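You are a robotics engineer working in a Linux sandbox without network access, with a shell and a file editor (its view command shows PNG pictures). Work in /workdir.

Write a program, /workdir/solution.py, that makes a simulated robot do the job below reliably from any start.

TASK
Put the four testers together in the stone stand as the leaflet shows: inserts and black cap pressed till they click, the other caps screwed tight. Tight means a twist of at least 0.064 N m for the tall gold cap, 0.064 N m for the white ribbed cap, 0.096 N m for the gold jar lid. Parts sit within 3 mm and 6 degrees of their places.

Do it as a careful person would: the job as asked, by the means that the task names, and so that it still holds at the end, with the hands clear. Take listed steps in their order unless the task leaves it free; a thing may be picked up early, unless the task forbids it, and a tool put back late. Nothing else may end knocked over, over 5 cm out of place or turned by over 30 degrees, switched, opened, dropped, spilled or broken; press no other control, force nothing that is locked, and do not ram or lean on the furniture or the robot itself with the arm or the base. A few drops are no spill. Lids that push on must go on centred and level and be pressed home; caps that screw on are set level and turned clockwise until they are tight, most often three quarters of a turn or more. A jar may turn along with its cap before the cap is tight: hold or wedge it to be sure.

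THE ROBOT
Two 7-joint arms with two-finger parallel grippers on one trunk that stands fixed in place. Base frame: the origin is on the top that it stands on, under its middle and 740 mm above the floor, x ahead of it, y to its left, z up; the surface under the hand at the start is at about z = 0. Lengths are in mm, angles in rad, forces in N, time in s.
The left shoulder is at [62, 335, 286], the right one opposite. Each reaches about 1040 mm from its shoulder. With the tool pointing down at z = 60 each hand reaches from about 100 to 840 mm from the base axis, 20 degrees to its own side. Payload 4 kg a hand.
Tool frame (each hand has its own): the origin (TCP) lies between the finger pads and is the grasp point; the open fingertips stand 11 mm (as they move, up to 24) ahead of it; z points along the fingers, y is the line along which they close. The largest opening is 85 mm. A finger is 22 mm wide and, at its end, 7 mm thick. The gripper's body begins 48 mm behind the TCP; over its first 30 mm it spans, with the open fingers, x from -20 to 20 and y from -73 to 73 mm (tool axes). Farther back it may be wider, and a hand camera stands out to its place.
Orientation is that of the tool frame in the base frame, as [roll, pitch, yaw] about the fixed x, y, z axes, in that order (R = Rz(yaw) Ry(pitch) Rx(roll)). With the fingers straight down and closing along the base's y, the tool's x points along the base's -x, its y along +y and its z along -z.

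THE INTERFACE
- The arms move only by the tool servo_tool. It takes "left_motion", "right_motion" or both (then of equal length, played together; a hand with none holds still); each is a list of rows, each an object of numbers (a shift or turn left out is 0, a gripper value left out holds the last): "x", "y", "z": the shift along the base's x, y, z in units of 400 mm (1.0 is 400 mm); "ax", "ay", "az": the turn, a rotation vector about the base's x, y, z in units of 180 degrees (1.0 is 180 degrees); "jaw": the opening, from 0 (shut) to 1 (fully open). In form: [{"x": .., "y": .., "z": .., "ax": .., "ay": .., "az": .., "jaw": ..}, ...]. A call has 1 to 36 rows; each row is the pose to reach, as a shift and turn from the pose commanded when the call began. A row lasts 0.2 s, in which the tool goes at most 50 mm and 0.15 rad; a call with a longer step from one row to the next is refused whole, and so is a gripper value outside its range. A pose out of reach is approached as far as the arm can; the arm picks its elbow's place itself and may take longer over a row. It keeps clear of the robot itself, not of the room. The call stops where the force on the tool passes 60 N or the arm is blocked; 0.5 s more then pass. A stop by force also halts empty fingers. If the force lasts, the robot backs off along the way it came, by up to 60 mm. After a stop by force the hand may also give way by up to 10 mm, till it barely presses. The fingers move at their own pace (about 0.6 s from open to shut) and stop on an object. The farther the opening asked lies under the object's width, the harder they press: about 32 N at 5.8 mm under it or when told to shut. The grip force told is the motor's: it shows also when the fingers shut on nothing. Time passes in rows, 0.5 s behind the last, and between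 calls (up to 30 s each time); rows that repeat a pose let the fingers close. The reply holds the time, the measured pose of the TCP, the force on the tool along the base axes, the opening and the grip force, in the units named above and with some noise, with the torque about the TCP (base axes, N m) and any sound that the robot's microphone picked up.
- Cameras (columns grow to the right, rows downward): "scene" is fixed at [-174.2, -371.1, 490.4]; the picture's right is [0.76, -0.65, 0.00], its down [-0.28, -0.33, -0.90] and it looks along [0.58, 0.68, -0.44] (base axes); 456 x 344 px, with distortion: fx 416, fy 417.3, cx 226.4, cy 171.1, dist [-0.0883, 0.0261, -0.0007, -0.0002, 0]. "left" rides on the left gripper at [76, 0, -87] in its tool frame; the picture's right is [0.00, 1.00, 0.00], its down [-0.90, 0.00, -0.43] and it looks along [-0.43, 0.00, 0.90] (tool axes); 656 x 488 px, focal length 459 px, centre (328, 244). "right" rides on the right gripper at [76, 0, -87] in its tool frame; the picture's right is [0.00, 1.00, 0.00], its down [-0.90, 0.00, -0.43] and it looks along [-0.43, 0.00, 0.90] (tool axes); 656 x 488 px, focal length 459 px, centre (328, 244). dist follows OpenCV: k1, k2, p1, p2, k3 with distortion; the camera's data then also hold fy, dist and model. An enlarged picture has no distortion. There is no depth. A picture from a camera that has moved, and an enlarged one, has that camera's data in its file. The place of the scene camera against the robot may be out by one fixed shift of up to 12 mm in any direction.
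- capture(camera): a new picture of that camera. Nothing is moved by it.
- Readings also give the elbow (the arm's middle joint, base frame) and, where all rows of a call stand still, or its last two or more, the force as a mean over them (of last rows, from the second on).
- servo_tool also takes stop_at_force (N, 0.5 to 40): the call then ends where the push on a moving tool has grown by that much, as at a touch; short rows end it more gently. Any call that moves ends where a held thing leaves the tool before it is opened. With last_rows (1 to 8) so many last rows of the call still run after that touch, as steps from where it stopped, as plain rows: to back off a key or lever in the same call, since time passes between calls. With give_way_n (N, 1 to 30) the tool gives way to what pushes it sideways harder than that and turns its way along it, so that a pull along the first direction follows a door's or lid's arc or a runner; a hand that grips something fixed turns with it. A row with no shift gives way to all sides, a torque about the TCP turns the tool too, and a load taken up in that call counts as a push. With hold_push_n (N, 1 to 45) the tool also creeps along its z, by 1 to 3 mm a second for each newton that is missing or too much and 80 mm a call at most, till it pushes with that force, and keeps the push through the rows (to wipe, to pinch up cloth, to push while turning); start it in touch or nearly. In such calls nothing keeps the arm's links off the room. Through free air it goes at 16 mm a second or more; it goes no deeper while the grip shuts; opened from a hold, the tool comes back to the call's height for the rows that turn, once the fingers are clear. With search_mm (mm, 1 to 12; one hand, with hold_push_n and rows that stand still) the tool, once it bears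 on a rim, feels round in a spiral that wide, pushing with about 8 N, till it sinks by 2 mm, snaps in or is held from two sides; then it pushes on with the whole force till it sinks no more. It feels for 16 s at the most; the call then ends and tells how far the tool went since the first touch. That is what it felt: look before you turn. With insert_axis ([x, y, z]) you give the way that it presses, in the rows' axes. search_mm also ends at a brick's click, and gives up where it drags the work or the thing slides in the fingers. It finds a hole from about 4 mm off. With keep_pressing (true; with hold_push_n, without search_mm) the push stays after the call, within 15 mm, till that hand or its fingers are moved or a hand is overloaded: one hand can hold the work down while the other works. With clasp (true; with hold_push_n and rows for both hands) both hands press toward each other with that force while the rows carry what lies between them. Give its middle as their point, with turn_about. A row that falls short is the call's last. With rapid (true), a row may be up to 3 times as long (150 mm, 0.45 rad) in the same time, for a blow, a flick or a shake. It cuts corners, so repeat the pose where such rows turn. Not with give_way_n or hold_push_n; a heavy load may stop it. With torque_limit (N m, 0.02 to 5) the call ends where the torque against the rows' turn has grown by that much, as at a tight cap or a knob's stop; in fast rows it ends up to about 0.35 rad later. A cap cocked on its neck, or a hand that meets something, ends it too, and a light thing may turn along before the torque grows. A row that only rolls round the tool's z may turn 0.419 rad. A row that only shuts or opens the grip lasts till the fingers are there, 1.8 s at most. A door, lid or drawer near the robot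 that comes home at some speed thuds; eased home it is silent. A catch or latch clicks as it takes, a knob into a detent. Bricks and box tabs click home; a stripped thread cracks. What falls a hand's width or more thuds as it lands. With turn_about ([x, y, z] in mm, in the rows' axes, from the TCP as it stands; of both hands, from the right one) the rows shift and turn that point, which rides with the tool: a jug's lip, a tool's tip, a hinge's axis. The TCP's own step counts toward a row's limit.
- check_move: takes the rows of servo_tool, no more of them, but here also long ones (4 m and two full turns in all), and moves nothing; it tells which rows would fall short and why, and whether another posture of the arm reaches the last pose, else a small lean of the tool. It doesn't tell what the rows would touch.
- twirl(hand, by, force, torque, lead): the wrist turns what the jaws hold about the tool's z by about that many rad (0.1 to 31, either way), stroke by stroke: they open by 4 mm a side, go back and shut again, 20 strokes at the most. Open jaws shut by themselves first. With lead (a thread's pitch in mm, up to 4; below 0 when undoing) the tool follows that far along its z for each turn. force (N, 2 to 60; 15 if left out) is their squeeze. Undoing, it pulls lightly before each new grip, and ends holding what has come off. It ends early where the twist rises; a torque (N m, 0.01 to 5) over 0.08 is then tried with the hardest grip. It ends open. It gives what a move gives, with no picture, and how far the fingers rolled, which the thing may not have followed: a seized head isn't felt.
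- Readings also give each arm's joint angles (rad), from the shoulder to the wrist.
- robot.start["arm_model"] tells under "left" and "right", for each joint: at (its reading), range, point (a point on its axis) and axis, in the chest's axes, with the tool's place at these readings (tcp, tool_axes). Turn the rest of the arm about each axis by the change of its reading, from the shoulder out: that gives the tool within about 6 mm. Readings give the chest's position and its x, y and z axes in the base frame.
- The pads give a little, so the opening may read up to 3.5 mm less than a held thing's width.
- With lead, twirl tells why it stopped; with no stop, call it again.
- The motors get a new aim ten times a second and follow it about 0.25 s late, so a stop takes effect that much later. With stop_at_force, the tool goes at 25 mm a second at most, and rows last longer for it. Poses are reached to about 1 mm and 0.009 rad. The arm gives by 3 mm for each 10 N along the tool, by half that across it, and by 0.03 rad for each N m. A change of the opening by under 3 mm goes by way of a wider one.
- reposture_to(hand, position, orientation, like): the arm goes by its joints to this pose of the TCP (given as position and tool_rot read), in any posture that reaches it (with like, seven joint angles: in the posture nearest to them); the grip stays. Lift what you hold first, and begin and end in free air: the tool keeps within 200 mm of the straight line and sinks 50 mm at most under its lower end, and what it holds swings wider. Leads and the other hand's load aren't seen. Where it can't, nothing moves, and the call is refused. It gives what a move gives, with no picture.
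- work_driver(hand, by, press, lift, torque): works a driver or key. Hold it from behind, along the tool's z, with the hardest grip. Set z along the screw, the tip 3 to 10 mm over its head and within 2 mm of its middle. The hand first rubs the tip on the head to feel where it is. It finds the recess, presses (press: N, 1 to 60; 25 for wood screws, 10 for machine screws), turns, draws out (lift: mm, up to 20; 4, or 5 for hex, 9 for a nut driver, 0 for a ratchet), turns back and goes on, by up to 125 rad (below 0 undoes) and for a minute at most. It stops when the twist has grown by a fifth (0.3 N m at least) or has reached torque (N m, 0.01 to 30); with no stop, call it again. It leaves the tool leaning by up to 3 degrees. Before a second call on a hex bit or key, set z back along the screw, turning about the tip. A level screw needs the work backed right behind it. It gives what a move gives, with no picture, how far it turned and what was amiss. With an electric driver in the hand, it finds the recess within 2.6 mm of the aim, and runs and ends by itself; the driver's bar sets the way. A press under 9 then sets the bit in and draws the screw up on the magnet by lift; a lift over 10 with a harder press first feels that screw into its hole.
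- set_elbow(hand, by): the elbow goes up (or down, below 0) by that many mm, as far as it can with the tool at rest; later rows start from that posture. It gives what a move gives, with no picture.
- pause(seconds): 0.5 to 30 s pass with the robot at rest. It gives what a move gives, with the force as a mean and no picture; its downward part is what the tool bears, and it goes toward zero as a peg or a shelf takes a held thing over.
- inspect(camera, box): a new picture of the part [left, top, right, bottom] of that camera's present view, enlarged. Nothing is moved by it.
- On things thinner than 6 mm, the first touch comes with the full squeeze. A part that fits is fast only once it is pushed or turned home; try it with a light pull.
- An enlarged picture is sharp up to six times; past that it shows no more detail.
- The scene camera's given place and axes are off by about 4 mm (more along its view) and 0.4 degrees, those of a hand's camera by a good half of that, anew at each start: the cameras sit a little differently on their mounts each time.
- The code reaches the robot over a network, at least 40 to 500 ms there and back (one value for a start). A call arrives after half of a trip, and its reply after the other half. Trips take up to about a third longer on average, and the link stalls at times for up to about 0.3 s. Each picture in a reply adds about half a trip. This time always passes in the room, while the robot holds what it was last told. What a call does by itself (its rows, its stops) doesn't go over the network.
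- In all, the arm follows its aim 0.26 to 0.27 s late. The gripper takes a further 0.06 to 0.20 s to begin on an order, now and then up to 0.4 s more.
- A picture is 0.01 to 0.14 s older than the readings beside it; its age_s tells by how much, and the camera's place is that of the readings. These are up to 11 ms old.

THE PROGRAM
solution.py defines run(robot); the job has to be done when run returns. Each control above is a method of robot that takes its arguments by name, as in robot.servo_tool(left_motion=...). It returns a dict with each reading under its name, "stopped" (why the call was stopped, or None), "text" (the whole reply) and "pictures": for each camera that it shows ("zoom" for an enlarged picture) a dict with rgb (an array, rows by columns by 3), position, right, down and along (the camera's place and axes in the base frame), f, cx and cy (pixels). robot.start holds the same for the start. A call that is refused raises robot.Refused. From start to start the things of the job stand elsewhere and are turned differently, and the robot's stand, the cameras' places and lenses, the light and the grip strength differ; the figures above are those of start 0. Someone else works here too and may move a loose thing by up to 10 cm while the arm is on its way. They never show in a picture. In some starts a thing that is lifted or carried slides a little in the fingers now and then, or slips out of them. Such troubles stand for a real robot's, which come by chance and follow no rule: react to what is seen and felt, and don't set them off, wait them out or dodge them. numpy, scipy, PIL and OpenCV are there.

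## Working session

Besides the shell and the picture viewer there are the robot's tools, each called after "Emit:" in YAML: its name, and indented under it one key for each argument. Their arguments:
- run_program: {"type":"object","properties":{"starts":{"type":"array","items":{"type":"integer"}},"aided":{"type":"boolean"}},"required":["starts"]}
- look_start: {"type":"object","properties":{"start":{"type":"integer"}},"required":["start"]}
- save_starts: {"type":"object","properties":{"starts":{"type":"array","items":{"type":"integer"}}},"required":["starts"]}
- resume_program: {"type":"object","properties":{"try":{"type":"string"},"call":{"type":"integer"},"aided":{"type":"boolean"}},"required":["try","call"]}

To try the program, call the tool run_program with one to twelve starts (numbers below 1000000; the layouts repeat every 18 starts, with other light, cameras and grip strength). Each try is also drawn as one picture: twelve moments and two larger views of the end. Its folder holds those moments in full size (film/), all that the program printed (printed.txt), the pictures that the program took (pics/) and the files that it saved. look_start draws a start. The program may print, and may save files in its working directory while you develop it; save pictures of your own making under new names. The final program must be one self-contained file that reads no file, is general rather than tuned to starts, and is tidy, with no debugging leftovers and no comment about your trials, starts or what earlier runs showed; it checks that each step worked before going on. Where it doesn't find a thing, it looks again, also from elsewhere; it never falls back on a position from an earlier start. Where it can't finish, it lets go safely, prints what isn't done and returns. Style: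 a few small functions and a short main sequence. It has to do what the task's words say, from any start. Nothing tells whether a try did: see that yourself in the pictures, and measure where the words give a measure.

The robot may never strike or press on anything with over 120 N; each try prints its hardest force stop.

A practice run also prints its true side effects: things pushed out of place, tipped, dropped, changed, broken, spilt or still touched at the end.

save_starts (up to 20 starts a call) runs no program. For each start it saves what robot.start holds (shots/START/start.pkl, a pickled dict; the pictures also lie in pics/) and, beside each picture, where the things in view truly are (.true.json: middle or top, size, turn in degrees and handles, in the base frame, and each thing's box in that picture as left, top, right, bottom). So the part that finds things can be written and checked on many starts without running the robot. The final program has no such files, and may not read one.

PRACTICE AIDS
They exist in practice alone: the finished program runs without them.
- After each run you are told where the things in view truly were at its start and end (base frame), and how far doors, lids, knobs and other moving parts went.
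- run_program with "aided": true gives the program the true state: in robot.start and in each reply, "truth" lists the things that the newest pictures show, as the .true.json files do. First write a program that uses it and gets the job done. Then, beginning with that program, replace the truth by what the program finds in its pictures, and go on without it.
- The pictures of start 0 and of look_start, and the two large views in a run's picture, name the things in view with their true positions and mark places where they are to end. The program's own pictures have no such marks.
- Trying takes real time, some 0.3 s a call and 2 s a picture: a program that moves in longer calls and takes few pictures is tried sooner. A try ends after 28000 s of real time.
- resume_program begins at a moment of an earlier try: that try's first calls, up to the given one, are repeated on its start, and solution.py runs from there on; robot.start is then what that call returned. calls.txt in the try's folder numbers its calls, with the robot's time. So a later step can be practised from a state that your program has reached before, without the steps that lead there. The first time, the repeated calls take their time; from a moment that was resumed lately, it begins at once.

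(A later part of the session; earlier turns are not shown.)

```bash
cd /workdir; ls; wc -l src/*; cat dev/brief.sh; dev/brief.sh runs/019_start58 | head -150
```

```text
dev
pics
runs
shots
solution.py
src
start0
tmp
  268 src/a_parts.py
  144 src/b_vision.py
  152 src/c_arm.py
  253 src/d_room.py
  251 src/e_find.py
  197 src/f_work.py
 1265 total
#!/bin/bash
# brief.sh run-dir : the log of steps with something unusual in them
grep -v '^  #' $1/log.txt | awk '/^STEP/{if(odd)printf "%s",buf; buf=""; odd=0} /^(TROUBLE|FETCH|FIND|NOPLAN|FAILED)/{odd=1} !/^(HELD|MATCH stand|TROUBLE carry dropped)/{buf=buf substr($0,1,150) "\n"} END{if(odd)printf "%s",buf}'
STEP red dripper 292.8
CARRY red dripper left [276.1 156.   79.1] tilt=0 slopes 0 0
MATCH red dripper 0.84 [400.8 167.2  53.1] tilt=0 None
LIKE 0.03
PUTBACK red dripper
TROUBLE set_aside the arm didn't get to its place (stopped (left hand): the held thing left the tool; the commanded pose is now the measured one)
FIND red dripper
SIGHT red dripper 0.37 [251.7  26.9  10.1] tilt=180 | 0.36 [251.5  26.5  10.1] tilt=0 | 0.26 [250.6  28.1   8.6] tilt=139
MATCH red dripper 0.25 [255.2  27.1  10.2] tilt=180 None
EXAMINE red dripper [251.7  26.9  10.1] tilt=180 False
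SIGHT red dripper 0.36 [250.9  28.4  10.2] tilt=180 | 0.32 [251.1  27.4  10.1] tilt=0 | 0.25 [249.   26.6   8.6] tilt=139
MATCH red dripper 0.23 [248.3  24.3  10.2] tilt=0 None
EXAMINE red dripper [250.9  28.4  10.2] tilt=180 False
SIGHT red dripper 0.33 [252.2  26.6  10.1] tilt=0 | 0.27 [250.9  27.4  10.1] tilt=180 | 0.23 [247.   24.4   8.6] tilt=139
MATCH red dripper 0.25 [252.   27.3   8.6] tilt=139 None
EXAMINE red dripper [252.2  26.6  10.1] tilt=0 False
TROUBLE find it's nowhere to be seen
```

```bash
cd /workdir; cat src/a_parts.py src/b_vision.py
```

```text
"""Put the four testers together in the stone stand: bottles, then inserts, then caps.

Things are found by laying their outlines over the hand cameras' pictures.
Poses are 4 x 4 matrices in the base frame; lengths are in mm, angles in rad.
"""
from contextlib import contextmanager, nullcontext, suppress
from dataclasses import dataclass
from functools import lru_cache
from itertools import product

import cv2
import numpy as np
from numpy import pi
from scipy.ndimage import distance_transform_edt
from scipy.optimize import least_squares
from scipy.spatial.transform import Rotation


class Trouble(Exception):
    """A step didn't work out."""


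# ---------------------------------------------------------------- poses

def pose(at=(0, 0, 0), yaw=0.0, pitch=0.0):
    cy, sy, cp, sp = np.cos(yaw), np.sin(yaw), np.cos(pitch), np.sin(pitch)
    return np.array([[cy * cp, -sy, cy * sp, at[0]], [sy * cp, cy, sy * sp, at[1]],
                     [-sp, 0, cp, at[2]], [0, 0, 0, 1]])


def nudge(step):
    """The pose for a small shift and turn; the turn is given as mm at 50 mm from its axis."""
    result = pose(step[:3])
    result[:3, :3] = cv2.Rodrigues(np.asarray(step[3:], float) / 50)[0]
    return result


def apply(where, points):
    return np.asarray(points, float) @ where[:3, :3].T + where[:3, 3]


def difference(start, end):
    """The shift and the rotation vector that lead from one pose to another."""
    return (end - start)[:3, 3], Rotation.from_matrix(end[:3, :3] @ start[:3, :3].T).as_rotvec()


def between(start, end, share):
    shift, turn = difference(start, end)
    result = pose(share * shift) + start - np.eye(4)
    result[:3, :3] = Rotation.from_rotvec(share * turn).as_matrix() @ start[:3, :3]
    return result


def raised(start, by):
    return pose((0, 0, by)) @ start


def turned(start, angle, about):
    """The pose turned round the vertical through a point."""
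    return pose(about, angle) @ pose(-np.asarray(about)) @ start


def grid(xs, ys):
    return np.stack(np.meshgrid(xs, ys, [0.0]), -1)[:, :, 0]


def patch(reach, step):
    """Level shifts on a square grid round zero."""
    ticks = np.arange(-reach, reach + step / 2, step)
    return grid(ticks, ticks).reshape(-1, 3)


inverse, norm = np.linalg.inv, np.linalg.norm


# ---------------------------------------------------------------- the kit

@dataclass(frozen=True)
class Shape:
    """A thing as rings round its z axis, from the foot up, and what the hand may do with it."""
    name: str
    rings: tuple                    # (height, radius) when round, (height, half x, half y) when square
    marks: tuple = ()               # further edges on its faces: (y, ring)
    tint: tuple = ()                # against the table: lighter, redder, greener
    width: float = 0.0              # between the fingers
    hold: float = 0.0               # the height down to which the fingertips may come
    tilts: tuple = (0, 90, 180)     # the degrees by which it's tipped when it's at rest

    @property
    def height(self):
        return self.rings[-1][0]

    @property
    def square(self):
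        return len(self.rings[0]) == 3


def bottle(name, tint, half, shoulder, height, hold, neck=6.5, bore=5.6):
    rings = ((0, half, half), (shoulder, half, half), (shoulder + 2.1, half - 1.7, half - 1.7),
             (shoulder + 4, neck), (height, neck))
    return Shape(name, rings, ((0, (height, bore)),), tint, 2 * half, hold)


def cap(name, tint, radius, height, hold, bore):
    rings = (0, radius), (height - 1.2, radius), (height, radius - 1)
    return Shape(name, rings, ((0, (0, bore)), (0, (0, bore + 0.8))), tint, 2 * radius, hold)


def plug(name, tint, radius, top, tilts):
    rings = (0, 3.9), (1.4, 5), (7.1, 5), (7.1, 7.3), (8.3, 7.3), (8.3, radius), (16.3, radius), *top
    return Shape(name, rings, (), tint, 2 * radius, 9, tilts)


def pocket(half):
    return (38, half + 0.5, half + 0.5), (40, half + 1.9, half + 1.9)


WHITE, GOLD = (0.25, -0.29, -0.05), (0, 0.35, 0.14)
JAR = bottle("cream jar", (0, -0.27, -0.05), 21, 25.7, 36.8, 18.5, neck=16.5, bore=14.7)
OIL = bottle("oil bottle", (-0.5, 0.27, 0.08), 15, 37.3, 51, 21)
SPRAY = bottle("spray bottle", (-0.43, -0.11, 0.24), 13, 52.5, 66.5, 30)
ROLL_ON = bottle("roll-on bottle", (-0.37, -0.5, -0.13), 11, 48.7, 63, 28)
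INNER_LID = Shape("inner lid", ((0, 14.5), (2.5, 14.5), (2.5, 17.1), (4, 17.1), (4, 6), (13, 6)),
                  (), WHITE, 12, 6, (0, 143, 180))
DRIPPER = plug("red dripper", (-0.65, 0.7, -0.35), 6.1, ((16.4, 1.7), (20.3, 1.2)), (0, 100, 139, 180))
BALL = plug("roller ball", (-0.08, -0.24, -0.04), 6.5, ((18.3, 4.5), (21.3, 1)), (0, 96, 180))
PUMP = Shape("spray pump", ((0, 1.2), (36, 1.2), (36, 2.9), (43.8, 4.1), (43.8, 9.6), (55.6, 9.6), (55.6, 4.6),
                            (58.8, 4.6), (58.8, 6), (70.6, 6)), (), (-0.07, -0.17, -0.03), 19.2, 40, (90,))
JAR_LID = cap("gold jar lid", GOLD, 20.8, 21, 5, 17.9)
WHITE_CAP = cap("white ribbed cap", WHITE, 11.5, 27, 8, 9)
BLACK_CAP = cap("black cap", (-0.9, -0.27, -0.06), 12.5, 31, 10, 9.8)
GOLD_CAP = cap("tall gold cap", GOLD, 10.4, 29.3, 8, 7.9)

POCKETS = {JAR: -80, OIL: -24, SPRAY: 32, ROLL_ON: 88}      # along the stand
STAND = Shape("stand", ((0, 39.8, 119.8), (40, 39.8, 119.8)),
              tuple((y, ring) for part, y in POCKETS.items() for ring in pocket(part.width / 2)), tilts=(0,))
RACK = Shape("rack", ((0, 17.8, 69.8), (50, 17.8, 69.8)), ((0, (50, 5.5)),), (-0.35, 0.17, -0.06), tilts=(0,))
PLUGS, IN_RACK = (DRIPPER, BALL), 43        # they stand in its holes at that height


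@dataclass(frozen=True)
class Step:
    """A part, the tester it belongs to, and the heights of its foot as it meets that, rests on it and is home."""
    part: Shape
    tester: Shape
    meets: float
    rests: float
    home: float
    twist: float = 0.0      # N m to screw it on with; the other inserts and caps are pressed


STEPS = [Step(part, part, 40, 24, 24) for part in POCKETS] + [
    Step(INNER_LID, JAR, 61, 58.3, 57.3), Step(DRIPPER, OIL, 75, 69, 68),
    Step(PUMP, SPRAY, 91, 38.5, 37.5), Step(BALL, ROLL_ON, 87, 81, 80),
    Step(JAR_LID, JAR, 62, 55.7, 52.5, 0.2), Step(WHITE_CAP, OIL, 85, 68.3, 64.5, 0.15),
    Step(BLACK_CAP, SPRAY, 109, 81.8, 80.4), Step(GOLD_CAP, ROLL_ON, 98, 80.1, 76.5, 0.15)]
STEP_OF = {step.part: step for step in STEPS}


def middle(shape, where):
    return apply(where, (0, 0, shape.height / 2))


def span(shape):
    """The radius of a ball round a thing."""
    return max(norm((ring[0] - shape.height / 2, *ring[1:])) for ring in shape.rings)


def resting(shape, tilt, yaw=0.0, spot=(0, 0, 0)):
    """The pose of a thing that rests on a spot, tipped by so many degrees."""
    pitch = np.radians(tilt)
    lowest = min((ring[0] - shape.height / 2) * np.cos(pitch) - ring[1] * np.sin(pitch) for ring in shape.rings)
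    return raised(pose(spot, yaw, pitch), -lowest) @ pose((0, 0, -shape.height / 2))


def headings(shape, tilt):
    """The turns round the vertical in which a resting thing looks different."""
    every = np.arange(0, 2 * pi, min(0.14, 4 / span(shape)))
    if tilt % 180 or shape in (STAND, RACK):
        return every
    return every[every < pi / 2] if shape.square else [0]


def ring_points(ring, y=0.0):
    """Points along a ring, and its direction at each."""
    if len(ring) == 2:
        angle = np.linspace(0, 2 * pi, max(8, int(ring[1] * 3)), endpoint=False)
        flat = ring[1] * np.exp(1j * angle)
        along = 1j * np.exp(1j * angle)
    else:
        sides = [(np.linspace(4 - a, a - 4, min(int(a), 30)) + 1j * b) * 1j ** k
                 for k, (a, b) in enumerate([ring[1:], ring[:0:-1]] * 2)]
        flat = np.concatenate(sides)
        along = np.concatenate([np.full(len(side), 1j ** k) for k, side in enumerate(sides)])
    zero = np.zeros(len(flat))
    return np.c_[flat.real, flat.imag + y, zero + ring[0]], np.c_[along.real, along.imag, zero]


def flank_points(low, high, eye):
    """The two lines in which the wall between two rings ends, as seen from the eye."""
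    sight = complex(*eye[:2])
    if len(high) == 2:
        spread = np.arccos(min(1.0, high[1] / max(abs(sight), 1e-6)))
        ends = [[ring[1] * np.exp(1j * (np.angle(sight) + side * spread)) for ring in (low, high)]
                for side in (-1, 1)]
    else:
        corners = np.array([complex(a * (high[1] - 1.2), b * (high[2] - 1.2)) for a, b in product((-1, 1), repeat=2)])
        bearing = np.angle((sight - corners) * sight.conjugate())
        ends = [[corners[i]] * 2 for i in (bearing.argmin(), bearing.argmax())]
    count = int((high[0] - low[0]) / 2)
    for a, b in ends:
        a, b = np.array([a.real, a.imag, low[0]]), np.array([b.real, b.imag, high[0]])
        yield np.linspace(a, b, count + 2)[1:-1], np.tile((b - a) / norm(b - a), (count, 1))


def inside(shape, points):
    heights = np.array([ring[0] for ring in shape.rings])
    x, y, z = np.moveaxis(points, -1, 0)
    size_x, size_y, boxy = (np.interp(z, heights, column) for column in
                            zip(*[(ring[1], ring[-1], len(ring) == 3) for ring in shape.rings]))
    in_box = (abs(x) < size_x - 0.2) & (abs(y) < size_y - 0.2) & (abs(x) + abs(y) < size_x + size_y - 2.5)
    in_ring = np.hypot(x, y) < size_x - 0.2
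    return (z > heights[0] + 0.1) & (z < heights[-1] - 0.1) & np.where(boxy > 0.5, in_box, in_ring)


def distance(shape, where, points):
    """How far points lie outside a thing."""
    x, y, z = np.moveaxis(apply(inverse(where), points), -1, 0)
    result = np.inf
    for low, high in zip(shape.rings, shape.rings[1:]):
        if high[0] > low[0]:
            across = (np.hypot((abs(x) - low[1]).clip(0), (abs(y) - low[2]).clip(0)) if len(low) == 3
                      else (np.hypot(x, y) - low[1]).clip(0))
            result = np.minimum(result, np.hypot(across, np.maximum(low[0] - z, z - high[0]).clip(0)))
    return result


@lru_cache(None)
def ring_edges(shape):
    return [ring_points(ring) for ring in shape.rings] + [ring_points(ring, y) for y, ring in shape.marks]


def hull(shape, where):
    return apply(where, np.vstack([points for points, _ in ring_edges(shape)]))


def footing(shape, where):
    """The spot under a thing's middle on which it rests."""
    return np.r_[middle(shape, where)[:2], hull(shape, where)[:, 2].min()]


def outline(shape, where, eye, things):
    """The edges of a thing that the eye sees past the other things: points and directions, in its own frame."""
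    eye = apply(inverse(where), eye)
    edges = list(ring_edges(shape))
    for low, high in zip(shape.rings, shape.rings[1:]):
        if high[0] - low[0] >= 4:
            edges += flank_points(low, high, eye)
    points, along = (np.vstack(column) for column in zip(*edges))
    sight = (eye - points) / norm(eye - points, axis=1, keepdims=True)
    rays = points[:, None] + np.geomspace(0.5, 110, 30)[:, None] * sight[:, None]
    shown = ~inside(shape, rays).any(1) & (abs((sight * along).sum(1)) < 0.93)
    for other, there in things.items():
        if other is not shape and distance(other, there, where[:3, 3]) < 60:
            shown &= ~inside(other, apply(inverse(there) @ where, rays)).any(1)
    return points[shown], along[shown]


# ---------------------------------------------------------------- pictures

LENS = pose((75.7, 0, -86.9), 0, -0.4445) @ pose(yaw=pi / 2)    # a hand's camera in its tool frame
FOCAL, CENTRE = 458.9, np.array([328, 244])


def sample(image, pixels):
    shape = pixels.shape[:-1] + image.shape[2:]
    if not pixels.size:
        return np.zeros(shape)
    flat = pixels.reshape(-1, pixels.shape[-2], 2).astype(np.float32)
    return cv2.remap(image, flat, None, cv2.INTER_LINEAR).reshape(shape)


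class View:
    """A picture, the place of its camera, and how strongly and which way edges run at each pixel."""

    def __init__(self, picture, tool, lens):
        self.tool, self.camera, self.things = tool, tool @ lens, {}
        self.focal, self.centre = picture["f"], np.array([picture["cx"], picture["cy"]]) - 0.5
        self.colour = cv2.GaussianBlur(np.log(picture["rgb"].astype(np.float32) + 15), (0, 0), 0.8)
        gx, gy = (cv2.Scharr(self.colour, -1, *order) / 32 for order in ((1, 0), (0, 1)))
        energy = (gx * gx + gy * gy).sum(2)
        self.slope = np.dstack([(gx * gx - gy * gy).sum(2), (2 * gx * gy).sum(2)])
        self.edges = self.slope / (energy + 8 * np.median(energy) + 1e-4)[..., None]
        self.free = np.ones(energy.shape, np.float32)

    @property
    def eye(self):
        return self.camera[:3, 3]

    def project(self, points):
        local = (points - self.eye) @ self.camera[:3, :3]
        return local[..., :2] / np.maximum(local[..., 2:], 1) * self.focal + self.centre

    def leave_out(self, points):
        """Pay no heed to what lies within the points' outline."""
        border = cv2.convexHull(self.project(points).clip(-9000, 9000).astype(np.int32))
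        cv2.fillConvexPoly(self.free, border, 0)
        cv2.polylines(self.free, [border], True, 0, 5)
        self.edges *= self.free[..., None]

    def shows(self, points):
        return sample(self.free, self.project(points)) > 0.99

    def tints(self, points):
        """The colours at some points: lightness, red over blue, and green over both."""
        return sample(self.colour, self.project(points)) @ np.array([[2, 6, -3], [2, 0, 6], [2, -6, -3]]) / 6

    def scale(self, point):
        """Pixels to the mm."""
        return self.focal / max(1, (point - self.eye) @ self.camera[:3, 2])

    def trace(self, where, points, along):
        """An outline's pixels, its normals there, and the edge pattern that those ask for."""
        pixels = self.project(apply(where, points))
        run = self.project(apply(where, points + 0.1 * along)) - pixels
        nx, ny = run[:, 1] / norm(run, axis=1), -run[:, 0] / norm(run, axis=1)
        return pixels, np.c_[nx, ny], np.c_[nx * nx - ny * ny, 2 * nx * ny]

    def nearest_edges(self, pixels, normals, pattern, reach):
        """How far along each normal the most likely edge lies, and how clear it is."""
        steps = np.linspace(-reach, reach, 2 * int(2 * reach) + 3)
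        line = pixels[:, None] + steps[:, None] * normals[:, None]
        slope, clear = ((sample(field, line) * pattern[:, None]).sum(2).clip(0) for field in (self.slope, self.edges))
        left, here, right = np.sqrt([slope[:, :-2], slope[:, 1:-1], slope[:, 2:]])
        merit = (here > left) * (here >= right) * clear[:, 1:-1] * np.exp(-1.5 * (steps[1:-1] / reach) ** 2)
        offset = steps[1:-1] + (steps[1] - steps[0]) * (right - left) / (4 * here - 2 * left - 2 * right + 1e-9)
        best = np.arange(len(pixels)), merit.argmax(1)
        return offset[best].clip(-reach, reach), merit[best]


def support(views, shape, where):
    """How many points of a thing's outline the pictures bear out, and how many they should show."""
    borne = shown = 0
    for view in views:
        pixels, _, pattern = view.trace(where, *outline(shape, where, view.eye, view.things))
        borne += (sample(view.edges, pixels) * pattern).sum()
        shown += max(sample(view.free, pixels).sum(), 0.6 * len(pixels), 20)
    return borne, shown


def match(views, shape, where):
    return np.divide(*support(views, shape, where))


def sweep(views, shape, guesses, shifts, step):
    """The best of the poses that come of shifting some guesses over a grid with that step."""
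    fields = [cv2.GaussianBlur(view.edges, (0, 0), 0.4 * step * view.scale(guesses[0][:3, 3])) for view in views]
    found = []
    for where in guesses:
        score = 0
        for view, field in zip(views, fields):
            points, along = outline(shape, where, view.eye, view.things)
            pattern = view.trace(where, points, along)[2]
            edges = sample(field, view.project(apply(where, points) + shifts[:, None]))
            score += (edges * pattern).sum((1, 2)) / max(len(points), 20)
        found.append((score.max(), pose(shifts[score.argmax()]) @ where))
    return max(found, key=lambda item: item[0])[1]


LEVEL = (5, 5, 0.01, 0.01, 0.01, 5)


def refine(views, shape, where, doubt=LEVEL, axes=np.eye(4), reaches=(1, 0.7, 0.5, 0.4, 0.3)):
    """Draw an outline onto the pictures' edges; doubt tells how free each shift and turn is."""
    pivot = pose(middle(shape, where)) @ (axes * (np.arange(4) < 3) + np.diag([0, 0, 0, 1]))
    held, total, stiffness = inverse(pivot) @ where, np.zeros(6), (0.3 / np.array(doubt)) ** 2
    for reach in reaches:
        rows = []
        for view in views:
            scale = view.scale(pivot[:3, 3])
            points, along = outline(shape, where, view.eye, view.things)
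            pixels, normals, pattern = view.trace(where, points, along)
            offset, merit = view.nearest_edges(pixels, normals, pattern, max(1.5, reach * scale))
            moved = [view.project(apply(pivot @ nudge(total + step) @ held, points)) for step in 0.01 * np.eye(6)]
            rows.append(np.c_[100 * ((moved - pixels) * normals).sum(2).T / scale, offset / scale, merit])
        rows, step = np.vstack(rows), np.zeros(6)
        slopes, offset, merit = rows[:, :6], rows[:, 6], rows[:, 7]
        for _ in range(6):
            weighted = slopes.T * merit / (1 + ((offset - slopes @ step) / (0.3 * reach)) ** 2)
            step = np.linalg.solve(weighted @ slopes + np.diag(stiffness), weighted @ offset - stiffness * total)
        total += step
        where = pivot @ nudge(total) @ held
    return where


def settle(views, shape, guess, reach, turns):
    """The pose that fits best when a guess may shift by reach, and turn till its ends move by turns, in mm."""
    turns *= shape.square or abs(guess[2, 2]) < 0.9
    guesses = [turned(guess, turn / span(shape), middle(shape, guess)) for turn in range(-turns, turns + 1)]
    return refine(views, shape, sweep(views, shape, guesses, patch(reach, 0.5), 0.5))


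def likeness(before, after, shape, where):
    """How well the edges of a held thing agree in two pictures, leaving out those that a slide runs along."""
    area = np.zeros_like(before.free)
    pixels = before.project(apply(where, outline(shape, where, before.eye, {})[0]))
    cv2.fillConvexPoly(area, cv2.convexHull(pixels.astype(np.int32)), 1)
    a, b = (area * (norm(view.edges, axis=2) - view.edges[..., 0]) for view in (before, after))
    a, b = (area * (edges - cv2.GaussianBlur(edges, (0, 0), 5)) for edges in (a, b))
    return (a * b).sum() / np.sqrt((a * a).sum() * (b * b).sum() + 1e-9)
```

```bash
cd /workdir; cat src/c_arm.py src/d_room.py
```

```text
# ---------------------------------------------------------------- the arm

UPPER_ARM, FOREARM, HAND, WIDE = 420.8, 314.3, 309.5, 85
HALF_TURN = np.diag([-1.0, -1, 1])


def tip(opening):
    """How far the fingertips stand ahead of the TCP."""
    return np.sqrt(57.5 ** 2 - (opening / 2 - 5.5) ** 2) - 33


def finger(opening, side):
    """Points on one finger and its links, in the tool frame."""
    y, z = opening / 2, tip(opening)
    profile = ((y, z), (y + 7, z), (y + 14, z - 9), (y + 15, z - 27), (y + 34, z - 47), (y, z - 37),
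               (y + 8, -48), (72, -72))
    return np.array([(x, side * y, z) for x in (-11, 0, 11) for y, z in profile])


def hand_balls(opening):
    """The hand as balls: x, y, z and radius, in the tool frame."""
    body = [(0, 0, -68, 22), (0, 0, -100, 45), (0, 0, -150, 46), (0, 0, -200, 48), (0, 0, -255, 50), (0, 0, -HAND, 58),
            (-40, 0, -100, 26), (50, 0, -105, 26), (84, 0, -102, 28), (0, 55, -85, 20), (0, -55, -85, 20)]
    points = np.vstack([finger(opening, -1), finger(opening, 1)])
    return np.vstack([np.c_[points, np.zeros(len(points))], body])


class Arm:
    """One arm with its gripper and camera."""

    def __init__(self, robot, side):
        self.robot, self.side, self.lens = robot, side, LENS
        self.sign = 1 if side == "left" else -1
        self.shoulder, self.rest = np.array([(60, 330 * self.sign, 286), (240, 440 * self.sign, 470)])
        self.senses = np.array([-self.sign, 1, 1, 1, self.sign, 1, self.sign])
        self.read(robot.start)
        self.aim, self.sight_error = self.tool, 7.0
        self.clicked, self.screwed = False, 0.0         # in the present step

    def read(self, reply):
        position, angles, self.joints, self.opening, self.squeeze = (
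            np.array(reply[f"{self.side}_{key}"], float)
            for key in ("position", "tool_rot", "joint angles", "grip_width", "finger_force"))
        self.tool = pose(position)
        self.tool[:3, :3] = Rotation.from_euler("xyz", angles).as_matrix()

    def command(self, control, **arguments):
        """Use one of the robot's controls, and tell why it stopped early, if it did."""
        try:
            reply = getattr(self.robot, control)(**arguments)
        except self.robot.Refused as refusal:
            raise Trouble(f"{control} was refused: {refusal}") from refusal
        self.read(reply)
        self.clicked |= "snap" in str(reply.get("heard"))
        return reply["stopped"]

    def postures(self, tools):
        """The joint angles for each tool pose, with the elbow up, and how much room they leave to their limits."""
        wrist = tools[:, :3, 3] - HAND * tools[:, :3, 2] - self.shoulder
        x, y, z = wrist.T
        swing = np.arctan2(y, x)
        elbow = np.arccos(np.clip((norm(wrist, axis=1) ** 2 - UPPER_ARM ** 2 - FOREARM ** 2)
                                  / (2 * UPPER_ARM * FOREARM), -1, 1))
        lift = np.arctan2(np.hypot(x, y), z) - np.arctan2(FOREARM * np.sin(elbow), UPPER_ARM + FOREARM * np.cos(elbow))
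        rest = Rotation.from_euler("ZY", np.c_[swing, lift + elbow]).inv().as_matrix() @ tools[:, :3, :3] @ HALF_TURN
        twist, bend = np.arctan2(rest[:, 1, 2], rest[:, 0, 2]), np.arccos(rest[:, 2, 2].clip(-1, 1))
        roll = np.arctan2(rest[:, 2, 1], -rest[:, 2, 0])
        room = np.min([2.4 - abs(swing), elbow - 0.3, 3 * (2.5 - elbow), 2.9 - abs(twist), bend - 0.2, 1.98 - bend,
                       2.9 - abs(roll)], axis=0)
        return np.c_[swing, lift, 0 * lift, elbow, twist, bend, roll] * self.senses, room

    def tool_at(self, joints):
        swing, lift, _, elbow, twist, bend, roll = joints * self.senses
        return (pose(self.shoulder, swing, lift) @ pose((0, 0, UPPER_ARM), 0, elbow)
                @ pose((0, 0, FOREARM), twist, bend) @ pose((0, 0, HAND), roll + pi))

    def follow(self, tools, opening=None, **guards):
        """Pass through the tool poses, one to a row; tell whether a guard ended the move."""
        rows = []
        for tool in tools:
            shift, turn = difference(self.aim, tool)
            rows.append(dict(zip(("x", "y", "z", "ax", "ay", "az"), np.r_[shift / 400, turn / pi].tolist())))
            if opening is not None:
                rows[-1]["jaw"] = float(np.clip(opening / WIDE, 0, 1))
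        stopped = self.command("servo_tool", **{f"{self.side}_motion": rows}, **guards)
        self.aim = self.tool if stopped or "hold_push_n" in guards else tools[-1]
        if stopped and not guards:
            raise Trouble(f"the hand was stopped: {stopped}")
        return bool(stopped)

    def move(self, target, step=35.0, opening=None, **guards):
        """Go in a straight line, by so many mm to a row."""
        shift, turn = difference(self.aim, target)
        count = min(36, int(max(norm(shift) / step, norm(turn) / 0.13)) + 1)
        return self.follow([between(self.aim, target, (i + 1) / count) for i in range(count)], opening, **guards)

    def lower(self, depth, force, step=2.0):
        """Go straight down, but no farther than till something pushes back with the force."""
        start = self.aim
        touched = self.move(raised(start, -depth), step, stop_at_force=force)
        if touched:
            self.aim = raised(start, self.tool[2, 3] - start[2, 3])
        return touched

    def route(self, start, end, count):
        """Some poses between two others, evenly spaced by the joints and raised where the hand would sink."""
        tools = map(self.tool_at, np.linspace(*self.postures(np.array([start, end]))[0], count + 2)[1:-1])
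        heights = np.linspace(start[2, 3], end[2, 3], count + 2)[1:-1]
        return [raised(tool, max(0, height - tool[2, 3])) for tool, height in zip(tools, heights)]

    def swing_to(self, target):
        """Go to a pose by the joints, a wide swing in several pieces."""
        sweeps = abs(self.postures(target[None])[0][0] - self.joints)
        for tool in self.route(self.aim, target, int(sweeps[:6].max() / 0.8)) + [target]:
            stopped = self.command("reposture_to", hand=self.side, position=tool[:3, 3].tolist(),
                                   orientation=Rotation.from_matrix(tool[:3, :3]).as_euler("xyz").tolist(),
                                   like=self.postures(tool[None])[0][0].tolist())
            self.aim = self.tool if stopped else tool
            if stopped:
                raise Trouble(f"the arm didn't get to its place ({stopped})")

    def park(self):
        """Take the hand up beside its own shoulder, unless it's there."""
        tools = np.array([pose(self.rest, yaw, pi) for yaw in np.arange(0, 2 * pi, 0.3)])
        if norm(self.aim[:3, 3] - self.rest) > 20:
            self.move(raised(self.aim, max(0, 330 - self.aim[2, 3])))
            joints, room = self.postures(tools)
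            self.swing_to(tools[(abs(joints - self.joints).max(1) + 9 * (room < 0.05)).argmin()])

    def grip(self, opening):
        self.follow([self.aim], opening)

    def sees(self, point, radius):
        x, y, z = apply(inverse(self.tool @ self.lens), point)
        return z > 0 and ((np.abs([x, y]) + radius) * FOCAL / z < CENTRE).all()

    def look(self, point=None, radius=None):
        """A view from the hand's camera, enlarged round a point if one is given, with the fingers left out."""
        if point is None:
            picture = self.robot.capture(camera=self.side)["pictures"][self.side]
        else:
            local = apply(inverse(self.tool @ self.lens), point)
            half = CENTRE * np.clip(radius * FOCAL / local[2] / CENTRE[1], 1 / 6, 1)
            centre = np.clip(local[:2] / local[2] * FOCAL + CENTRE, half, 2 * CENTRE - half)
            box = np.r_[centre - half, centre + half].round().astype(int).tolist()
            picture = self.robot.inspect(camera=self.side, box=box)["pictures"]["zoom"]
        view = View(picture, self.tool, self.lens)
        for side in (-1, 1):
            view.leave_out(apply(self.tool, finger(self.opening, side)))
        return view


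# ---------------------------------------------------------------- where the hand may go

ROBOT = [(Shape("arm base", ((0, 55), (200, 55), (200, 85), (370, 85))), pose((60, y, 0))) for y in (-330, 330)] + [
    (Shape("mast foot", ((0, 52), (85, 52))), pose()),
    (Shape("mast bracket", ((0, 95, 27), (25, 95, 27))), pose((-25, 0, 85))),
    (Shape("mast", ((0, 25), (700, 25))), pose((0, 0, 100), 0, -0.26))]
PARKED_HAND = Shape("parked hand", ((-20, 115), (150, 115), (150, 70), (400, 70)))
PARKED_ARM = Shape("parked arm", ((80, 120), (550, 120)))
LEANS = np.radians([0] + [side * lean for lean in (8, 16, *range(25, 136, 10)) for side in (1, -1)])
BACK = pose((0, 0, -95))        # from a grasp to the place from which the part is looked at
PLAY = 10                       # by which the fingers open wider than a part


def spread(poses, points):
    return np.einsum("nij,kj->nki", poses[:, :3, :3], points) + poses[:, None, :3, 3]


def grasp(part, lean):
    """A tool pose in a part's own frame; a plug or a knob is so small that leaning pads take it near a corner."""
    if part in PLUGS and 0.5 < abs(lean) < 1:
        height, contact = part.hold + 1, (np.sign(lean) * (11 - 4.5 / np.cos(lean)), 0, 0)
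    elif part is INNER_LID and abs(lean) > 0.2:
        height, contact = part.hold - 0.5 + 2 * abs(np.sin(lean)), (-np.sign(lean) * 9, 0, 0)
    else:
        height, contact = part.hold + 7 * np.cos(lean) + 11 * abs(np.sin(lean)), (0, 0, 7)
    return pose((0, 0, height), 0, pi - lean) @ pose(contact) @ pose((0, 0, -tip(part.width)))


@lru_cache(None)
def grasps(part):
    """All of a part's grasps, by lean and by turn (clockwise from above)."""
    turns = -np.arange(0, 2 * pi, pi / 2 if part.square else pi / 12)
    return np.array([[pose(yaw=turn) @ grasp(part, lean) for turn in turns] for lean in LEANS])


def gape(part):
    """An opening that takes a part whichever way it's turned."""
    return min(WIDE, 2 * span(part) + 6)


def touch(part, held):
    """For each pose in the hand, along how many mm the pads bear on a part."""
    heights = [ring[0] for ring in part.rings if ring[1] == part.width / 2]
    lines = [(0, 0)] + list(product((-6, 6), repeat=2)) * part.square
    x, _, z = np.array([spread(held, [(*line, up) for up in np.arange(heights[0], heights[-1])]) for line in lines]).T
    return ((abs(x) < 10) & (z < tip(part.width) - 1.5) & (z > tip(part.width) - 36)).any(2).sum(0)


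def kept_over(floor, tools, opening):
    """The tool poses, each raised as far as it takes for the fingers to stay over a floor."""
    lowest = spread(tools, np.vstack([finger(opening, -1), finger(opening, 1)]))[..., 2].min(1)
    return tools + (floor - lowest).clip(0)[:, None, None] * (pose((0, 0, 1)) - pose())


@dataclass
class Move:
    """The arm that moves a part, its tool poses as it picks it up and puts it down, and where the part is then."""
    arm: Arm
    pick: np.ndarray
    put: np.ndarray         # None for a mere pinch
    place: np.ndarray


class Table:
    """Where the table has been seen bare; whatever else covers it counts as clutter."""
    cells = grid(np.arange(-400, 1000, 5), np.arange(-800, 1200, 5))

    def __init__(self):
        self.tint, self.bare = None, np.zeros(self.cells.shape[:2], np.uint8)
        self.margins = np.full(self.bare.shape, 99, np.float32)

    def update(self, views, things):
        for view in views:
            odd = cv2.blur((view.tints(self.cells) - self.tint) / (0.7, 0.2, 0.05), (2, 2))
            plain = view.shows(self.cells) & (norm(odd, axis=2) < 1)
            self.bare |= cv2.morphologyEx(plain.astype(np.uint8), cv2.MORPH_OPEN, np.ones((4, 4)))
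        for shape, where in things:
            self.bare |= distance(shape, where, self.cells + (0, 0, max(5, where[2, 3]))) < 20
        bare = cv2.morphologyEx(self.bare, cv2.MORPH_CLOSE, np.ones((3, 3)))
        self.margins = np.float32(5 * (distance_transform_edt(bare) - distance_transform_edt(1 - bare)))

    def gaps(self, points):
        """How far points lie from the clutter, which is taken to rise from 130 mm at its edge to 280 mm."""
        margin, z = sample(self.margins, (points - self.cells[0, 0])[..., :2] / 5), points[..., 2]
        return np.max([margin, 0.7 * (margin + z - 130), z - 280], axis=0)


class Room:
    """Where the things are, and what it costs an arm to put its hand among them."""

    def __init__(self, robot):
        self.arm, self.idle, self.table = Arm(robot, "left"), Arm(robot, "right"), Table()
        self.places, self.lost = {}, {}

    def things(self, without=None):
        return ROBOT + [thing for thing in self.places.items() if thing[0] is not without]

    def lose(self, part):
        """Stop relying on a part's place, but keep it as the one to search from."""
        if part in self.places:
            self.lost[part] = self.places.pop(part)

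    def seat(self, part):
        step = STEP_OF[part]
        return self.places[STAND] @ pose((0, POCKETS[step.tester], step.rests))

    def seated(self, part, where):
        return norm(middle(part, where) - middle(part, self.seat(part))) < 3 and where[2, 2] > 0.99

    @contextmanager
    def other_arm(self):
        self.arm, self.idle = self.idle, self.arm
        try:
            yield
        finally:
            self.arm, self.idle = self.idle, self.arm

    def gaps(self, tools, opening, without=None):
        """How far the hand stays from each thing, the table and last the clutter, at each tool pose."""
        balls = hand_balls(opening)
        points = spread(tools, balls[:, :3])
        parked = [(PARKED_HAND, pose(self.idle.rest)), (PARKED_ARM, pose(self.idle.shoulder))]
        gaps = [distance(*thing, points) for thing in self.things(without) + parked]
        return (np.array(gaps + [points[..., 2], self.table.gaps(points)]) - balls[:, 3]).min(2)

    def hidden(self, tools, point, without=None):
        """Whether something stands between the camera and a point, at each tool pose."""
        sight = np.linspace(point, (tools @ self.arm.lens)[:, :3, 3], 24)[2:14]
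        return np.any([distance(*thing, sight) < 4 for thing in self.things(without)], axis=(0, 1))

    def cost(self, tools, opening, without=None, so_far=0.0):
        """What speaks against each tool pose: tight places, and joints near their limits."""
        room = self.arm.postures(tools)[1]
        cost = so_far + np.where(room > 0, np.exp(-room.clip(0) / 0.1), np.inf)
        left = cost < np.inf
        if left.any():
            gaps = self.gaps(tools[left], opening, without)
            tight = np.where(gaps > 0, 3 * np.exp(-abs(gaps) / 6), 3 - gaps / 2).sum(0)
            cost[left] += np.where(gaps[:-1].min(0) > 1, tight, np.inf)
        return cost

    def reach_cost(self, part, where, tools, opening, cost):
        """The cost of looking at a part, going to each tool pose round it, and going up from there."""
        for way in (tools, tools @ between(pose(), BACK, 0.3), tools @ BACK, raised(tools, 60)):
            cost = self.cost(way, opening, part, cost)
        left = cost < np.inf
        for way in (tools, tools @ BACK):
            cost[left] += 3 * self.hidden(way[left], middle(part, where), part)
        return cost

    def holds(self, part, where, floor=2.0):
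        """The tool poses that hold a part where it is, with the fingers over a floor, and the cost of each."""
        tools = kept_over(floor, where @ grasps(part).reshape(-1, 4, 4), part.width + PLAY)
        slope, bearing = np.arccos(-tools[:, 2, 2].clip(-1, 1)), touch(part, inverse(tools) @ where)
        cost = np.where((slope < 1.2) & (abs(tools[:, 2, 1]) < 0.27) & (bearing >= 3),
                        4 * slope ** 2 + 8 * abs(tools[:, 2, 1]) + 6 / bearing.clip(1), np.inf)
        cost = self.reach_cost(part, where, tools, part.width + PLAY, cost)
        return tools.reshape(len(LEANS), -1, 4, 4), cost.reshape(len(LEANS), -1)

    def free_spots(self, part, near):
        """Places on the bare table, well in reach, where a part may be put down for a new grasp."""
        spots = grid(np.arange(150, 500, 20), np.arange(-200, 700, 20) * self.arm.sign).reshape(-1, 3)
        room = np.min([distance(*thing, spots) for thing in self.things(part)] + [self.table.gaps(spots)], axis=0)
        reach, way = (norm((spots - point)[:, :2], axis=1) for point in (self.arm.shoulder, near[:3, 3]))
        merit = np.minimum(room, 110) - 0.2 * abs(reach - 400) - 0.05 * way - 1000 * (room < 55)
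        for _ in range(3):
            spot = spots[merit.argmax()]
            if merit.max() < -500:
                return
            merit[norm(spots - spot, axis=1) < 100] = -np.inf
            yield spot

    def link(self, part, start, end):
        """The cheapest move from one pose of a part to another with the same grasp, and its cost."""
        (picks, pick_cost), (puts, put_cost) = self.holds(part, start), self.holds(part, end)
        total = pick_cost.min(1) + put_cost.min(1) - 0.5 * np.sin(LEANS)
        lean = total.argmin()
        pick, put = picks[lean, pick_cost[lean].argmin()], puts[lean, put_cost[lean].argmin()]
        return total[lean], Move(self.arm, pick, put, end)

    def pinch(self, part):
        """The cheapest move that takes a part anyhow, and its cost; it tips an upturned inner lid the right way."""
        where = self.places[part]
        upturned = part is INNER_LID and where[2, 2] < 0
        ways = product(np.arange(0, 2 * pi, pi / 12), [-0.55, -0.75] if upturned else LEANS[:9], (-7, 0, 7))
        tools = [pose(middle(part, where), yaw, pi - lean) @ pose((shift, 0, -15)) for yaw, lean, shift in ways]
        tools = kept_over(footing(part, where)[2] + 2, np.array(tools), part.width)
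        tipped = tools @ pose(pitch=-1.25 * upturned) @ inverse(tools) @ where
        x, _, z = spread(inverse(tools), [middle(part, where)])[:, 0].T
        cost = np.where((abs(x) < 9) & (z < tip(part.width)), abs(x) / 3 + z - 30 * tipped[:, 2, 2], np.inf)
        cost = self.reach_cost(part, where, tools, gape(part), cost)
        return cost.min(), Move(self.arm, tools[cost.argmin()], None, tipped[cost.argmin()])

    def either_arm(self, option, *arguments):
        """What an option comes to for the working arm, or for the other one where that's much cheaper."""
        cost, move = option(*arguments)
        if cost > 20:
            with self.other_arm():
                other_cost, other_move = option(*arguments)
            if other_cost + 17 < cost:
                return other_cost + 17, other_move
        return cost, move

    def plan(self, part):
        """The cheapest next move that brings a part to its seat, if need be by way of a spot on the table."""
        start, seat = self.places[part], self.seat(part)
        plans = [self.link(part, start, seat)]
        stops = [resting(part, tilt, yaw, spot) for spot in self.free_spots(part, start)
                 for tilt in part.tilts if tilt < 120 for yaw in np.arange(8 if tilt else 1) * pi / 4]
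        for stop in stops if plans[0][0] > 20 else ():
            onward = self.link(part, stop, seat)[0]
            if onward < np.inf:
                cost, move = self.either_arm(self.link, part, start, stop)
                plans.append((cost + onward + 3, move))
        cost, move = min(plans, key=lambda plan: plan[0])
        if cost == np.inf:
            cost, move = self.either_arm(self.pinch, part)
        if cost == np.inf:
            raise Trouble("there is no room for the hand")
        return move

    def clearance(self, ends):
        """How far the hand stays from everything on a swing between two poses, counted up to 15 mm."""
        way = np.array(self.arm.route(*ends, 15))
        in_reach = self.arm.postures(np.vstack([way[4:], ends[1:]]))[1].min() > 0
        return min(15, self.gaps(raised(way, -20), WIDE).min()) - 1000 * (not in_reach)

    def travel(self, target):
        """Take the hand to a pose, over the tops of the things."""
        arm = self.arm
        self.idle.park()
        heights = np.clip(max(arm.aim[2, 3], target[2, 3]), 190, 320), 250, 320, 190, 150
        ends = max((np.array([raised(tool, max(0, height - tool[2, 3])) for tool in (arm.aim, target)])
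                    for height in heights), key=self.clearance)
        if ends[0, 2, 3] > arm.aim[2, 3] + 10:
            arm.move(ends[0])
        arm.swing_to(ends[1])
        guard = {"stop_at_force": 5} if self.gaps(target[None], WIDE).min() < 10 else {}
        if ends[1, 2, 3] > target[2, 3] and arm.move(target, 25, **guard):
            raise Trouble("the hand met something")

    def face(self, point, offset, yaws=np.arange(0, 2 * pi, pi / 8), in_sight=False):
        """Take the hand to where it has an offset to a point, as upright as it can be."""
        arm, slopes = self.arm, LEANS[:11]
        tools = np.array([pose(point, yaw, pi - slope) @ offset for yaw in yaws for slope in slopes])
        cost = 6 * np.tile(slopes, len(yaws)) ** 2 + 0.3 * abs(arm.postures(tools)[0] - arm.joints).max(1)
        cost = self.cost(tools, WIDE, None, np.where(self.gaps(tools, WIDE)[-1] > 0, cost, np.inf))
        cost += 6 * in_sight * self.hidden(tools, point)
        if cost.min() == np.inf:
            raise Trouble("a place is out of the hand's sight")
        self.travel(tools[cost.argmin()])
```

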